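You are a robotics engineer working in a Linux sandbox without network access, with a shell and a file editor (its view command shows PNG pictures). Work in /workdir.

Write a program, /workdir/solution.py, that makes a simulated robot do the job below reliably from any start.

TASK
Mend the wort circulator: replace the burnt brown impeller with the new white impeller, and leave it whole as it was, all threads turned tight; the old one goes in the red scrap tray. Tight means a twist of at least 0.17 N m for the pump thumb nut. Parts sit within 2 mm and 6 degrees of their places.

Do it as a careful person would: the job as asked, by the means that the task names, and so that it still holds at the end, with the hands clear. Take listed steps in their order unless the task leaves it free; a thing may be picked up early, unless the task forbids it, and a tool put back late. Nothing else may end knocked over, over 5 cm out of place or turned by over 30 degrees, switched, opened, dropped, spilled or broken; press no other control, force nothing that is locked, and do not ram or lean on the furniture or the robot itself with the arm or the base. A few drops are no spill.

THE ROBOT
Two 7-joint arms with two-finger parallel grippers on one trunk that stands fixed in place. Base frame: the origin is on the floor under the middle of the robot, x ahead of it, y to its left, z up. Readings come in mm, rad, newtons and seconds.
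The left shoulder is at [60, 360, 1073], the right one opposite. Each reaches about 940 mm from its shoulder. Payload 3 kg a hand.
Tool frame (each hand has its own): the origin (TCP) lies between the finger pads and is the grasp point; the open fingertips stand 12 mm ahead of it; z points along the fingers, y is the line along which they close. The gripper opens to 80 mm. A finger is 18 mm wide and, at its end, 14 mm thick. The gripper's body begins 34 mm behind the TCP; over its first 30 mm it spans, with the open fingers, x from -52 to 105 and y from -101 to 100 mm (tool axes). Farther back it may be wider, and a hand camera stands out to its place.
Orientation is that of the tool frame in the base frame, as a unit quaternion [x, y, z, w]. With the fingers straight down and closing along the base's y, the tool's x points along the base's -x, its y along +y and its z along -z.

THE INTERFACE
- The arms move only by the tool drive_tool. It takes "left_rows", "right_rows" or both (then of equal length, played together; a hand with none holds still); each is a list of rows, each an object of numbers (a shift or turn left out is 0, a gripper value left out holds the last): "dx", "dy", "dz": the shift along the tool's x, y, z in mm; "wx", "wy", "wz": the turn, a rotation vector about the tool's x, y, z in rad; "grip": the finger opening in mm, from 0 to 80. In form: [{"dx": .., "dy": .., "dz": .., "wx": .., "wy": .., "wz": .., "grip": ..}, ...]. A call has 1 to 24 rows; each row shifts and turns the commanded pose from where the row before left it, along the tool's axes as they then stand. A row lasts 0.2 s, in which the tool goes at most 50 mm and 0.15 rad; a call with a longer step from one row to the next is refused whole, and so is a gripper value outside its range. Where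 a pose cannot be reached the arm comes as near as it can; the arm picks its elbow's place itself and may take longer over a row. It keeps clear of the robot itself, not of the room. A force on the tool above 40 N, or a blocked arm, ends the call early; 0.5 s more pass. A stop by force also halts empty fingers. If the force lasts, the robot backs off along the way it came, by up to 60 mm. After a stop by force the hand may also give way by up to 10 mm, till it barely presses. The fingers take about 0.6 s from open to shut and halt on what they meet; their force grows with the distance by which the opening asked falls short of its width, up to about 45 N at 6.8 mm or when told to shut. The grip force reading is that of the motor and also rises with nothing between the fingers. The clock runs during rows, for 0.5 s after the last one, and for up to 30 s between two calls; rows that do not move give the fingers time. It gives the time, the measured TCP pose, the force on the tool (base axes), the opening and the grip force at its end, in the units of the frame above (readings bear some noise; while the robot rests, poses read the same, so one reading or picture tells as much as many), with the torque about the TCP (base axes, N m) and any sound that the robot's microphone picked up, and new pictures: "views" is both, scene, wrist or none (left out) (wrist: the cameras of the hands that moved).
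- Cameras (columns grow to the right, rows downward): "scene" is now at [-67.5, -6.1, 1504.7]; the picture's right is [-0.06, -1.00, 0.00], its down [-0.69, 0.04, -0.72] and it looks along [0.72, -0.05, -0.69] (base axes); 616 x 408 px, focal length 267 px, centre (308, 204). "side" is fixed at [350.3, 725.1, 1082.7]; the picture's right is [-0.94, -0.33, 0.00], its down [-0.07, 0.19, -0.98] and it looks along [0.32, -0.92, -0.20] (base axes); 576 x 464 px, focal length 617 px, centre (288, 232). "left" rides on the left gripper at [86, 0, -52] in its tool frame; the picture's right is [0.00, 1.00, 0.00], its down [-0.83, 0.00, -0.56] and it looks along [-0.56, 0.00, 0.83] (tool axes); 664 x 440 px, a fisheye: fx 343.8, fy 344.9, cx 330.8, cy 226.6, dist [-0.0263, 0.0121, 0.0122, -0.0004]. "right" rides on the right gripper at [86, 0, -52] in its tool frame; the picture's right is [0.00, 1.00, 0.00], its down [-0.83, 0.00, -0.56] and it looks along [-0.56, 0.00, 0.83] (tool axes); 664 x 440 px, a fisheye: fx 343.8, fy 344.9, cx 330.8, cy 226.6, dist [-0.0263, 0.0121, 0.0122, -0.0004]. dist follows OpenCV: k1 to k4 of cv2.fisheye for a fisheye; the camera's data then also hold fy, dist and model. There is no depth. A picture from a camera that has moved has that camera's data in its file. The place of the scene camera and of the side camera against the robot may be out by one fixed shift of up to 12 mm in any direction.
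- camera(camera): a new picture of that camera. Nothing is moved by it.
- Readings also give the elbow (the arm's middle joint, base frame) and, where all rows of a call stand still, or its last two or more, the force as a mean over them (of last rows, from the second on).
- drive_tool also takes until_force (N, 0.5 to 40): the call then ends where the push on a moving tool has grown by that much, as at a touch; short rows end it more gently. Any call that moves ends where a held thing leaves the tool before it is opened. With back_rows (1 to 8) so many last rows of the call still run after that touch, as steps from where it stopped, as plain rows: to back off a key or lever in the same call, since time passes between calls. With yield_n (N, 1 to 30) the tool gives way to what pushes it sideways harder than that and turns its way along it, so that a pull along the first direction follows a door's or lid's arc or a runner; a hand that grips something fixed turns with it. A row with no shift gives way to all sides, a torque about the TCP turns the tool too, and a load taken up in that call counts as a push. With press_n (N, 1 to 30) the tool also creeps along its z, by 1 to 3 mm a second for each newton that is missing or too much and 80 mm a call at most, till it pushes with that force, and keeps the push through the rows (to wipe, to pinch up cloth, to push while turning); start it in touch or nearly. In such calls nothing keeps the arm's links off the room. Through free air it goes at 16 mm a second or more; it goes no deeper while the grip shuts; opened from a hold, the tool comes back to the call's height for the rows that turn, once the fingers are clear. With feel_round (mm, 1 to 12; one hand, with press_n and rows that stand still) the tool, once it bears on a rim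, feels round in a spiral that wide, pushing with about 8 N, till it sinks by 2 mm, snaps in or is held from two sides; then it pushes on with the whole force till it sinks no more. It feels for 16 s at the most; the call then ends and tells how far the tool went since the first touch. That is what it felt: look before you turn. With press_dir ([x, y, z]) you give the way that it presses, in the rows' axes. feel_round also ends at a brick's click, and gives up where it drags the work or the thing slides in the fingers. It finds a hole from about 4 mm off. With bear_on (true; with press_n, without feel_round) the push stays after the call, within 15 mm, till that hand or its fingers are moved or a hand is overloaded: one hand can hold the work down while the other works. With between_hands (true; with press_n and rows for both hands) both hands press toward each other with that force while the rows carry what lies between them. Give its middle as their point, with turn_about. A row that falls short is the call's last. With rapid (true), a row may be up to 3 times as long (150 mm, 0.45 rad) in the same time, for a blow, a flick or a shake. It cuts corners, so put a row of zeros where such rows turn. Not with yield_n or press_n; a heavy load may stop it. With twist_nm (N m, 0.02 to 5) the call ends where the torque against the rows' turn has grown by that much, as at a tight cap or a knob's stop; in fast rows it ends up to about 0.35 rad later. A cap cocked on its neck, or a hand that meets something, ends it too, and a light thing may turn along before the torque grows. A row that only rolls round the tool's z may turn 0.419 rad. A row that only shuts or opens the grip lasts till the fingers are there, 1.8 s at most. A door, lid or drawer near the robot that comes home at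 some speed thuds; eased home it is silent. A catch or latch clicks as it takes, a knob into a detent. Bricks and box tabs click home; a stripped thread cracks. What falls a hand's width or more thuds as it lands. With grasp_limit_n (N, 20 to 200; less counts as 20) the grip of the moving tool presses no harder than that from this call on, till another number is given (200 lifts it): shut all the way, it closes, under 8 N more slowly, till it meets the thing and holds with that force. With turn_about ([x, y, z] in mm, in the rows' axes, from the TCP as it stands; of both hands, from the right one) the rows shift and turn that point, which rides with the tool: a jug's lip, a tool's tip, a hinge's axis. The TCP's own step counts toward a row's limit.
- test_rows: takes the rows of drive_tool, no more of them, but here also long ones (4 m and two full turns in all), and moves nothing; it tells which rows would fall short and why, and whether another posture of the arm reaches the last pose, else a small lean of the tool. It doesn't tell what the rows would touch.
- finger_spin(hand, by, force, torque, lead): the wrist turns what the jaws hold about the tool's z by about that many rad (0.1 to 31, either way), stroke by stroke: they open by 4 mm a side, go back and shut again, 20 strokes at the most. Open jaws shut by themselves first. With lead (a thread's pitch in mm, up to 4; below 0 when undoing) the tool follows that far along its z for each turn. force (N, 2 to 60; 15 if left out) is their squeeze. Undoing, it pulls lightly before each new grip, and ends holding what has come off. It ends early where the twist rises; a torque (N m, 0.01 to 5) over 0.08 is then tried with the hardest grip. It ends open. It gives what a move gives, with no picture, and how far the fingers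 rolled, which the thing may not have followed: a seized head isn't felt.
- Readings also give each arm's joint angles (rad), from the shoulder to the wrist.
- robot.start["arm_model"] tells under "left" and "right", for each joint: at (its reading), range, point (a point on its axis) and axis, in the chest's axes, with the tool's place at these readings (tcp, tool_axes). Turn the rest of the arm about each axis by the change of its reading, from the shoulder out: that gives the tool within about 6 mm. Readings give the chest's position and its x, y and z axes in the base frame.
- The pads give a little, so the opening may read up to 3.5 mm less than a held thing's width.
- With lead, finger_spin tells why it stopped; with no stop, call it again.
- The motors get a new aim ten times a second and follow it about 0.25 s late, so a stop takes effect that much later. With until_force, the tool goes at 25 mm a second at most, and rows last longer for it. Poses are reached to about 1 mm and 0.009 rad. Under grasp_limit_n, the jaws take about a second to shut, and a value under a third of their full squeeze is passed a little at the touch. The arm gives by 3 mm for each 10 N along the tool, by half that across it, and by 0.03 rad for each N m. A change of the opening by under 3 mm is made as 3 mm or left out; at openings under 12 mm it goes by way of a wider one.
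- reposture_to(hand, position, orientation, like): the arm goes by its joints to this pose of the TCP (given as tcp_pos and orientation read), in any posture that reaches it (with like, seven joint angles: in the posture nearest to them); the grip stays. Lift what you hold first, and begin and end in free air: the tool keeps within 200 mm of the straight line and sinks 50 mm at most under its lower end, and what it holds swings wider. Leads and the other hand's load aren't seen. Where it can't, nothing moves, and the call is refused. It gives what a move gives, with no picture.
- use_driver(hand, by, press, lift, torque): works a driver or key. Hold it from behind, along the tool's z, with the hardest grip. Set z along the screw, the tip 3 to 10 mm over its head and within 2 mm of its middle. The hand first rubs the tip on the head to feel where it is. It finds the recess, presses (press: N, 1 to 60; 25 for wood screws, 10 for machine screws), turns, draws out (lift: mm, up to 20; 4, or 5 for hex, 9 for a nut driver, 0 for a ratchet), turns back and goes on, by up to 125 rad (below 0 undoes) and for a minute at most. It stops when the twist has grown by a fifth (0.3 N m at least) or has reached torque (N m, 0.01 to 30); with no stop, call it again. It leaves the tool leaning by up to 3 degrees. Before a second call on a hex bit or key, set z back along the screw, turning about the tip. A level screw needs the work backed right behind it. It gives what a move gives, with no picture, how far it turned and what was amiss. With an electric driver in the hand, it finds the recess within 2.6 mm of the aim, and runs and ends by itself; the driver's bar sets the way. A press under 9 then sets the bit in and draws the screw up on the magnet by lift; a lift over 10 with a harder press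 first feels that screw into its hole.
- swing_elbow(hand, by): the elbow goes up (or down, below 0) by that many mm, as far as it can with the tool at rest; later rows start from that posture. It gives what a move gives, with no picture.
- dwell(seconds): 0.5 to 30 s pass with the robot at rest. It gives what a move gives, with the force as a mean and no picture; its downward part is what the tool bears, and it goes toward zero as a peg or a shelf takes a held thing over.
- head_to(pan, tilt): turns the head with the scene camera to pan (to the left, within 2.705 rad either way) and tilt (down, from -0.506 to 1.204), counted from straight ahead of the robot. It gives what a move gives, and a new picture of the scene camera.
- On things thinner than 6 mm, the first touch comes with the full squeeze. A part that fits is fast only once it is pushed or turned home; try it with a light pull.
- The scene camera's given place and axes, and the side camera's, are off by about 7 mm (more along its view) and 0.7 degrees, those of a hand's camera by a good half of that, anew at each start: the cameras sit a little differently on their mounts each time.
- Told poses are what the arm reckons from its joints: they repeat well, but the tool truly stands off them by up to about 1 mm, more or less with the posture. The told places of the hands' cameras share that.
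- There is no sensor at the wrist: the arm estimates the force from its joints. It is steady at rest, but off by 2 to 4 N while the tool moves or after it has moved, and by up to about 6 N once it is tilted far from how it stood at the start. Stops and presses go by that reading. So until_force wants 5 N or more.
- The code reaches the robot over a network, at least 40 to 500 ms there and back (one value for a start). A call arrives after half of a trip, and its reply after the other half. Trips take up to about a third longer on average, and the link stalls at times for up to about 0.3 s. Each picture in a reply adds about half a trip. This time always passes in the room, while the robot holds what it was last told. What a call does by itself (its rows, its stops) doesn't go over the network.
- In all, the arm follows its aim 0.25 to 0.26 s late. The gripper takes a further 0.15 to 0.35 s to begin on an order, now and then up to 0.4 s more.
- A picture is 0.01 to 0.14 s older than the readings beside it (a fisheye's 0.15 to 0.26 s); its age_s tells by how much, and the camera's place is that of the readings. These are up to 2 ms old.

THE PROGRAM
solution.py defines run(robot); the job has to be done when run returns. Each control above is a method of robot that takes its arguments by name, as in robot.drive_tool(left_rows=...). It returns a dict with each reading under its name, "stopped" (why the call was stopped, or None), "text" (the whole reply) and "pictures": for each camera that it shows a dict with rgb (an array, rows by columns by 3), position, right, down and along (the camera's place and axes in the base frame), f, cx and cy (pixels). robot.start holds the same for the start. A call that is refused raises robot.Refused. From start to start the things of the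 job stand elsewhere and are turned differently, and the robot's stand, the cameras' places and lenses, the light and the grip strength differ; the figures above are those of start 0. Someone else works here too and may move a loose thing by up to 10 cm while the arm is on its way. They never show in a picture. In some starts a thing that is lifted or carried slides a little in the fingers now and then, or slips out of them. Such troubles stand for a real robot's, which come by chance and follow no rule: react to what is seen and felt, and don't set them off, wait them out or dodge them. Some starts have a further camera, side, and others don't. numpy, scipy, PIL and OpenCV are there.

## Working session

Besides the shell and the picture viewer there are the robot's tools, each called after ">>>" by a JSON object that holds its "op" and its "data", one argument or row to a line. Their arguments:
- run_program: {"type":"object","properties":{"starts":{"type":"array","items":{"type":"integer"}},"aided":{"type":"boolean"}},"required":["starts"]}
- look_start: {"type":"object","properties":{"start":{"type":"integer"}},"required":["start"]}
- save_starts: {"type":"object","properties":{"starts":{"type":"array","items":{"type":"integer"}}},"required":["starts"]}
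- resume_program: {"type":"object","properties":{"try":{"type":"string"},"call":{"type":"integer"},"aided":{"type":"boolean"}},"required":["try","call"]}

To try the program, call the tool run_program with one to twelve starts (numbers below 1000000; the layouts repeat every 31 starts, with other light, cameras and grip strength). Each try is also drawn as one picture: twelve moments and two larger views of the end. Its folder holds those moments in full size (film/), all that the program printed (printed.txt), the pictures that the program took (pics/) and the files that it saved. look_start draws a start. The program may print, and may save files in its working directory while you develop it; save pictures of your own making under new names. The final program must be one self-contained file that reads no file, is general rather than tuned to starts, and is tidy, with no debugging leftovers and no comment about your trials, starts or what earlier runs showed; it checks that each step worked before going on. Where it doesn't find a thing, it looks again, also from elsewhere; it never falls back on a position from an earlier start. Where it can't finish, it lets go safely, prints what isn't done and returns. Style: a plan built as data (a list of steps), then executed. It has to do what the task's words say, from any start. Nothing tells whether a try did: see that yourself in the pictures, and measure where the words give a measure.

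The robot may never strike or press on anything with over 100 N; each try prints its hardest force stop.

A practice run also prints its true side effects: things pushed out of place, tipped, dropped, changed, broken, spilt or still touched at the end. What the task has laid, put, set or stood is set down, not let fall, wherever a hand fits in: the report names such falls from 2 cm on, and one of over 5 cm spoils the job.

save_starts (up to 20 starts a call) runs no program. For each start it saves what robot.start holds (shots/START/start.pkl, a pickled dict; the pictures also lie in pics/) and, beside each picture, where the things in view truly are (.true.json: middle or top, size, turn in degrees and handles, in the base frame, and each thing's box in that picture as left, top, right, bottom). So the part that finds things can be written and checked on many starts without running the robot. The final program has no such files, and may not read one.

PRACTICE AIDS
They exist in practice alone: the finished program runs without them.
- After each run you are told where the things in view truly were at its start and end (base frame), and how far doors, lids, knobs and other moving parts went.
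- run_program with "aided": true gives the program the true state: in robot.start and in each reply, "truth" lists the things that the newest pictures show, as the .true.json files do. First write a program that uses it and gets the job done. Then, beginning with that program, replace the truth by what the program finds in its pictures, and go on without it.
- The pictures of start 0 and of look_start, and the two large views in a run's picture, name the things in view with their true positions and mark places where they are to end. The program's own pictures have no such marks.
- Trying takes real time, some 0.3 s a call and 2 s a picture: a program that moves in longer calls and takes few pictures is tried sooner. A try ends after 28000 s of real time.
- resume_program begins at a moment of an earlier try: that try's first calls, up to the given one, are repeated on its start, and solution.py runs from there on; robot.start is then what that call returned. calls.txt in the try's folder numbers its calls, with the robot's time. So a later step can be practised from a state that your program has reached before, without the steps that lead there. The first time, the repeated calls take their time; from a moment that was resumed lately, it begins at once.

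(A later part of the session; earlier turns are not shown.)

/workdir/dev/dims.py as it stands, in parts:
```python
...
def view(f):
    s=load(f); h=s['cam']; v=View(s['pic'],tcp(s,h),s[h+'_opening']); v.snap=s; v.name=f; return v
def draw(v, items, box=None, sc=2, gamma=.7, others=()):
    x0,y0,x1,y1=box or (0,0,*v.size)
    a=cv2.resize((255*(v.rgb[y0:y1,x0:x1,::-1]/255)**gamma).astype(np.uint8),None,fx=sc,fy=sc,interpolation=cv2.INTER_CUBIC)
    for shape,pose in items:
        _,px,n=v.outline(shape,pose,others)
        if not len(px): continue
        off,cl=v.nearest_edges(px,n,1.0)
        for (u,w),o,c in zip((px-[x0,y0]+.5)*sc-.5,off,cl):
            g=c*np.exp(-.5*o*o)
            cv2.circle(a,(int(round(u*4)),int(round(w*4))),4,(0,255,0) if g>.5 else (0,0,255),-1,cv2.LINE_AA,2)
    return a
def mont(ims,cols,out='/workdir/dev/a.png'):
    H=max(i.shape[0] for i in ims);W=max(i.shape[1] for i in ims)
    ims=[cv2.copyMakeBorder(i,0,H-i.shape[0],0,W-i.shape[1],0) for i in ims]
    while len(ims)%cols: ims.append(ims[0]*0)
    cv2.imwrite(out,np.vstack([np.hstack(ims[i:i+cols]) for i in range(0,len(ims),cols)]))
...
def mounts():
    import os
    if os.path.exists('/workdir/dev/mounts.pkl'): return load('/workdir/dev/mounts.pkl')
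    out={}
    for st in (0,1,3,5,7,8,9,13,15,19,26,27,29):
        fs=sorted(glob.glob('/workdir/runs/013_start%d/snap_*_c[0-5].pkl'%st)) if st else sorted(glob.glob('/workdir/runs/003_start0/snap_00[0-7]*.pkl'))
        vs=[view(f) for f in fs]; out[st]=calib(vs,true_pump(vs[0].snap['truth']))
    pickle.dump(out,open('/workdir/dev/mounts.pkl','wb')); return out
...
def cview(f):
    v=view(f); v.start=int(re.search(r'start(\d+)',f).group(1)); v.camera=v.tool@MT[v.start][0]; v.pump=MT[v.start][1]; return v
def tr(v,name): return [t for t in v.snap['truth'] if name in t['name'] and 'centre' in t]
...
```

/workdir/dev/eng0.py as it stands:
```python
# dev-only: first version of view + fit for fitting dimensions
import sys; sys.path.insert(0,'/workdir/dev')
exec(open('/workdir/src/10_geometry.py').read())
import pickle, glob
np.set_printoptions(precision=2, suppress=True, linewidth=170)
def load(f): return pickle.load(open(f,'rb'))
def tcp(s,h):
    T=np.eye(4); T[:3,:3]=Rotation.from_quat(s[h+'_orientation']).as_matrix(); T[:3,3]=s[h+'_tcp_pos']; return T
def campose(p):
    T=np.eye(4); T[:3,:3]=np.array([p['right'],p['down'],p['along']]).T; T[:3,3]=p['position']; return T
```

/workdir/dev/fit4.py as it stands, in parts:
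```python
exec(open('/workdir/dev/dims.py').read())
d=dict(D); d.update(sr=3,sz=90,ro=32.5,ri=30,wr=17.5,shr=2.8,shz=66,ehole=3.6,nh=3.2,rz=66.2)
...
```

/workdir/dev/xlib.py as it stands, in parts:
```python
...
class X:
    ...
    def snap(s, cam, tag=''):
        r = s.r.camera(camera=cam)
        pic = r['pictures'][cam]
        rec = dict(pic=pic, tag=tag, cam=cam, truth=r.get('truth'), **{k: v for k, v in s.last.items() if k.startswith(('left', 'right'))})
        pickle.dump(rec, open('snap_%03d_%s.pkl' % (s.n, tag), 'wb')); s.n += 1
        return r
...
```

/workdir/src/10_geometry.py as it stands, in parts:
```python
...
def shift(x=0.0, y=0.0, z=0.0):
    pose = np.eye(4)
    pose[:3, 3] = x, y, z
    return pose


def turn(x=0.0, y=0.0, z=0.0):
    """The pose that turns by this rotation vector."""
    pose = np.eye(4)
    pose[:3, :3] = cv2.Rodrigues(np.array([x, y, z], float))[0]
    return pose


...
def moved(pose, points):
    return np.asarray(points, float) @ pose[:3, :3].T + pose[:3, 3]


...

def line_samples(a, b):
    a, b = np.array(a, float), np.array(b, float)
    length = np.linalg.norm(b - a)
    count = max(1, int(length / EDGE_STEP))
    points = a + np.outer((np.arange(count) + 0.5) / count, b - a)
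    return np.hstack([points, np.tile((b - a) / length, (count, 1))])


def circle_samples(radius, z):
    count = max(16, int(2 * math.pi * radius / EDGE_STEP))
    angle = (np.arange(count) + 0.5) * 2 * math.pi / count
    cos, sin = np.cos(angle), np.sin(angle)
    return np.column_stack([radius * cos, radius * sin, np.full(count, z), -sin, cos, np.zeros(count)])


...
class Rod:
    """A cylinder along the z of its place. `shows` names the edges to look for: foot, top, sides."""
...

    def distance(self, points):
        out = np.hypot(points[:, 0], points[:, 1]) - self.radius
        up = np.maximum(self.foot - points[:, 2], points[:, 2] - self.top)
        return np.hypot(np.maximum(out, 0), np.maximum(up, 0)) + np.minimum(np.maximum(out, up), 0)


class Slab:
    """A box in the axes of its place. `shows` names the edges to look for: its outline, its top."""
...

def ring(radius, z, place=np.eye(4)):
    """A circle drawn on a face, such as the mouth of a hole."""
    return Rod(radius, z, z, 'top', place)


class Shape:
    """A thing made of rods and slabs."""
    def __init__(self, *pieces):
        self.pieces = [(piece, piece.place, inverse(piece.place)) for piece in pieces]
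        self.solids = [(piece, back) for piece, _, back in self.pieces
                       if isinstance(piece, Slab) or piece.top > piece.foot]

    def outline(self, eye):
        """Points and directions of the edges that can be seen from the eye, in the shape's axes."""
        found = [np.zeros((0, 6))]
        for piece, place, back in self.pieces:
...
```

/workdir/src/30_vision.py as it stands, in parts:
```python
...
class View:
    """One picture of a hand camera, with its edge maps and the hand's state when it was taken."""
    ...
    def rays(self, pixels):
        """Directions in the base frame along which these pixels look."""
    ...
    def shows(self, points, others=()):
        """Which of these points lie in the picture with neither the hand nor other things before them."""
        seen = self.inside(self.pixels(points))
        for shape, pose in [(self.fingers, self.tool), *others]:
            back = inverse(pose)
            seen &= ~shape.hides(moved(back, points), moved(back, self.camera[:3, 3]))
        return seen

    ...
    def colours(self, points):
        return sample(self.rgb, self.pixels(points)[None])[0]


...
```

View /workdir/dev/a.png

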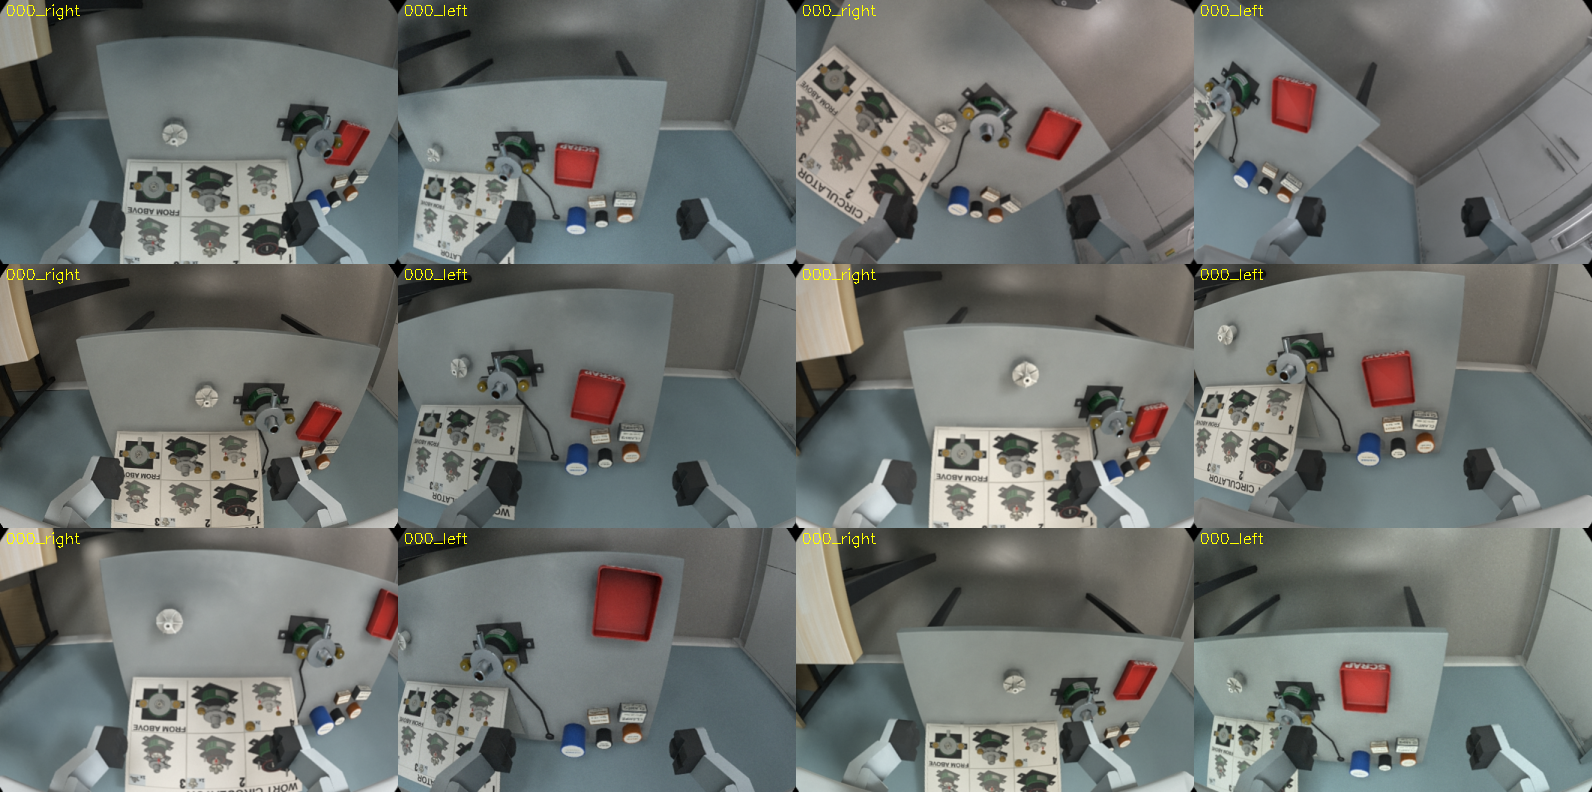

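```bash
cd /workdir && python3 - <<'E'
s=open('src/10_geometry.py').read()
s=s.replace('''    def distance(self, points):
        out = np.hypot(points[:, 0], points[:, 1]) - self.radius''','''    def surface(self):
        angle = np.arange(24 if self.radius > 15 else 8) * (math.pi / 12 if self.radius > 15 else math.pi / 4)
        rim = self.radius * np.column_stack([np.cos(angle), np.sin(angle)])
        return np.array([(*spot, z) for z in spaced(self.foot, self.top, 16) for spot in rim])

    def distance(self, points):
        out = np.hypot(points[:, 0], points[:, 1]) - self.radius''')
s=s.replace('''    def distance(self, points):
        out = np.maximum(self.low - points, points - self.high)''','''    def surface(self):
        grid = np.array(list(itertools.product(*(spaced(*bound, 11) for bound in self.bounds))))
        return grid[self.distance(grid) > -0.01]

    def distance(self, points):
        out = np.maximum(self.low - points, points - self.high)''')
s=s.replace('''def line_samples(a, b):''','''def spaced(low, high, step):
    return np.linspace(low, high, math.ceil((high - low) / step) + 1)


def line_samples(a, b):''')
s=s.replace('''def ring(radius, z, place=np.eye(4)):''','''class Vanes(Rod):
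    """A ring of blades: in the way of the hand, but not of the eye."""

    def hides(self, points, eye):
        return np.zeros(len(points), bool)


def ring(radius, z, place=np.eye(4)):''')
s=s.replace('''                       if isinstance(piece, Slab) or piece.top > piece.foot]
''','''                       if isinstance(piece, Slab) or piece.top > piece.foot]
        points = np.vstack([moved(piece.place, piece.surface()) for piece, _ in self.solids])
        self.points = points[self.distance(points) > -1]
        self.low, self.high = self.points.min(0), self.points.max(0)
''')
open('src/10_geometry.py','w').write(s)
E
cat > src/20_things.py <<'E'


# ---------------------------------------------------------------- the things
# Each has its origin in the middle of its foot. The pump's outlet points along -x.

STUD_Y = 52.0
DECK = 66.0
NUT_SEAT = 72.0
THREAD_LENGTH = 6.0
TRAY_FLOOR = 4.0


def pump_pieces():
    return [Slab((-50, 50), (-55, 55), (0, 3.5), 'outline'),
            Slab((-12, 12), (-77, 77), (0, 3), 'outline'),
            Rod(40.7, 0, 34.2, 'top'),
            Rod(35.5, 34.2, DECK, 'foot sides'),
            Slab((-12.4, 12.4), (-64.8, 64.8), (56.7, DECK - 0.5), 'outline'),
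            ring(30.2, DECK + 0.4), ring(32.8, DECK + 0.4),
            *(Rod(3, DECK - 1, 91, 'sides', shift(y=y)) for y in (-STUD_Y, STUD_Y))]


def head_pieces(place=np.eye(4)):
    outlet = place @ shift(z=10.6) @ turn(y=-math.pi / 2)
    return [Rod(36, 0, 18.8, place=place),
            Slab((-13, 13), (-64.8, 64.8), (0, 5.8), place=place),
            *(ring(3.8, 5.8, place @ shift(y=y)) for y in (-STUD_Y, STUD_Y)),
            Rod(15.5, 0, 24, '', place),
            Rod(13.5, 18.8, 52, 'top sides', place), ring(9.7, 52, place),
            Rod(7, 30, 63.8, 'top sides', outlet), ring(4, 63.8, outlet)]


def nut_pieces(place=np.eye(4)):
    return [Rod(11.6, 5, 16, place=place), Rod(8, 0, 5.5, 'foot', place), ring(3.2, 16, place), ring(3.2, 0, place)]


def hand_shape(opening, whole=False):
    """The gripper in the tool's axes: what hides things from its camera, or the whole of it."""
    tip = 12 if whole else 10
    pieces = [Slab((-32, 32), (-101, 101), (-56, -34), '')]
    for side in (turn(), turn(z=math.pi)):
        pad = side @ shift(y=opening / 2)
        pieces += [Slab((-9, 9), (0, 14), (-9, tip), '', pad),
                   Slab((-10, 10), (-9, 2), (-40, 0), '', pad @ shift(y=14, z=-1) @ turn(x=0.62))]
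    if whole:
        pieces += [Slab((-52, -32), (-45, 45), (-55, -44), ''), Slab((32, 85), (-22, 22), (-49, -38), ''),
                   Slab((85, 106), (-22, 22), (-96, -52), ''), Rod(58, -230, -100, '')]
    return Shape(*pieces)


PUMP = Shape(*pump_pieces())
HEAD = Shape(*head_pieces())
NUT = Shape(*nut_pieces())
WHOLE_PUMP = Shape(*pump_pieces(), *head_pieces(shift(z=DECK)),
                   *nut_pieces(shift(0, STUD_Y, NUT_SEAT)), *nut_pieces(shift(0, -STUD_Y, NUT_SEAT)))
IMPELLER = Shape(Rod(16, 0, 31.5, 'foot sides'), Rod(26.8, 31.5, 33.5), Vanes(25.5, 33.5, 40.6, ''),
                 Rod(8, 33.5, 56, 'top sides'), ring(3.5, 56))
TRAY = Shape(Slab((-53, 53), (-63, 63), (0, TRAY_FLOOR), ''),
             *(Slab((-50, 50), (side * 61.5, side * 65), (0, 30), 'outline') for side in (-1, 1)),
             *(Slab((side * 51.5, side * 55), (-60, 60), (0, 30), 'outline') for side in (-1, 1)))
E
cat > dev/dl.py <<'E'
# dev loader on the real sources
import sys, pickle, glob, re, json, time
for _f in sorted(glob.glob('/workdir/src/*.py')): exec(compile(open(_f).read(),_f,'exec'))
np.set_printoptions(precision=2, suppress=True, linewidth=170)
def load(f): return pickle.load(open(f,'rb'))
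def tcp(s,h):
    T=np.eye(4); T[:3,:3]=Rotation.from_quat(s[h+'_orientation']).as_matrix(); T[:3,3]=s[h+'_tcp_pos']; return T
def view(f):
    s=load(f); h=s['cam']; v=View(s['pic'],tcp(s,h),s[h+'_opening']); v.snap=s; v.name=f; return v
MT=load('/workdir/dev/mounts.pkl')
def cview(f):
    v=view(f); v.start=int(re.search(r'start(\d+)',f).group(1)); v.pump=MT[v.start][1]
    if v.snap['cam']=='right': v.camera=v.tool@MT[v.start][0]
    return v
def tr(v,name): return [t for t in v.snap['truth'] if name in t['name'] and 'centre' in t]
_s=open('/workdir/dev/dims.py').read(); exec(_s[_s.index('def draw('):_s.index('D=dict(')])
E
python3 - <<'E'
exec(open('/workdir/dev/dl.py').read())
ims=[]
for f in ['runs/013_start1/snap_001_sA.pkl','runs/013_start7/snap_011_w.pkl','runs/013_start9/snap_012_wh.pkl']:
    v=cview(f); a=draw(v,[],None,1.4)
    uv=np.stack(np.meshgrid(np.arange(664),np.arange(440)),-1).reshape(-1,2)
    P=v.camera[:3,3]+300*v.rays(uv); m=(~v.shows(P)).reshape(440,664).astype(np.uint8)
    m=cv2.resize(m,None,fx=1.4,fy=1.4,interpolation=0); e=cv2.morphologyEx(m,cv2.MORPH_GRADIENT,np.ones((2,2)))>0; a[e]=(0,0,255); ims.append(a)
v=cview('runs/009_start0/snap_003_intray.pkl'); t=tr(v,'tray')[0]; ims.append(draw(v,[(TRAY,shift(*t['centre'])@shift(z=-15)@turn(z=np.radians(t['yaw'])))],None,1.4))
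mont(ims,2)
print(len(hand_shape(30,True).points),len(PUMP.points),len(HEAD.points),len(IMPELLER.points),len(TRAY.points))
rows={}
for f in sorted(glob.glob('runs/013*/*_s?.pkl')+glob.glob('runs/013*/*_c[135].pkl')+glob.glob('runs/013*/*01[01]_w.pkl')+glob.glob('runs/00[89]*/*.pkl')):
    if load(f)['cam'] not in('left','right'): continue
    v=cview(f); g=np.median(v.rgb[60:330,120:540].reshape(-1,3),0)
    rows.setdefault('grey',[]).append(np.r_[g[1]/g[0],g[2]/g[0],g.mean()])
    for name,r,dz in (('nut',6,2),('white',17,4),('brown',17,4),('tray',25,0),('head',22,-10)):
        for t in tr(v,name):
            P=moved(shift(*t['centre']),circle_samples(r,dz)[:,:3])
            oth=[(WHOLE_PUMP,v.pump)] if name in('white','tray') else ([(HEAD,v.pump@shift(z=66))] if name=='nut' or (name=='brown' and '008' in f and 'old' not in f) else [])
            if v.shows(P,oth).mean()<.9: continue
            c=np.median(v.colours(P),0)/g; rows.setdefault(name,[]).append(np.r_[c[1]/c[0],c[2]/c[0],c.mean()])
for k,r in rows.items(): print(k,len(r),'G/R, B/R, bright: pct 0,5,50,95,100\n',np.percentile(r,[0,5,50,95,100],axis=0).T)
E
```

```text
852 585 243 192 614
grey 129 G/R, B/R, bright: pct 0,5,50,95,100
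 [[  0.51   0.89   1.03   1.13   1.21]
 [  0.47   0.83   1.     1.18   1.32]
 [ 45.    79.6  107.67 138.6  188.67]]
nut 199 G/R, B/R, bright: pct 0,5,50,95,100
 [[0.73 0.78 0.84 0.97 1.62]
 [0.21 0.23 0.3  0.48 0.88]
 [0.39 0.45 0.58 0.85 1.67]]
tray 85 G/R, B/R, bright: pct 0,5,50,95,100
 [[0.24 0.25 0.28 0.68 1.05]
 [0.2  0.21 0.25 0.52 0.98]
 [0.38 0.58 0.71 1.16 1.53]]
head 101 G/R, B/R, bright: pct 0,5,50,95,100
 [[0.99 1.02 1.06 1.2  1.36]
 [1.   1.05 1.1  1.23 1.37]
 [0.75 0.84 0.94 1.08 1.27]]
white 94 G/R, B/R, bright: pct 0,5,50,95,100
 [[0.91 0.95 0.98 1.09 1.21]
 [0.85 0.9  0.95 1.06 1.19]
 [0.78 0.84 1.33 2.12 2.59]]
brown 8 G/R, B/R, bright: pct 0,5,50,95,100
 [[0.73 0.74 0.84 1.42 1.56]
 [0.56 0.56 0.69 1.23 1.39]
 [0.3  0.32 0.51 0.81 0.86]]
```

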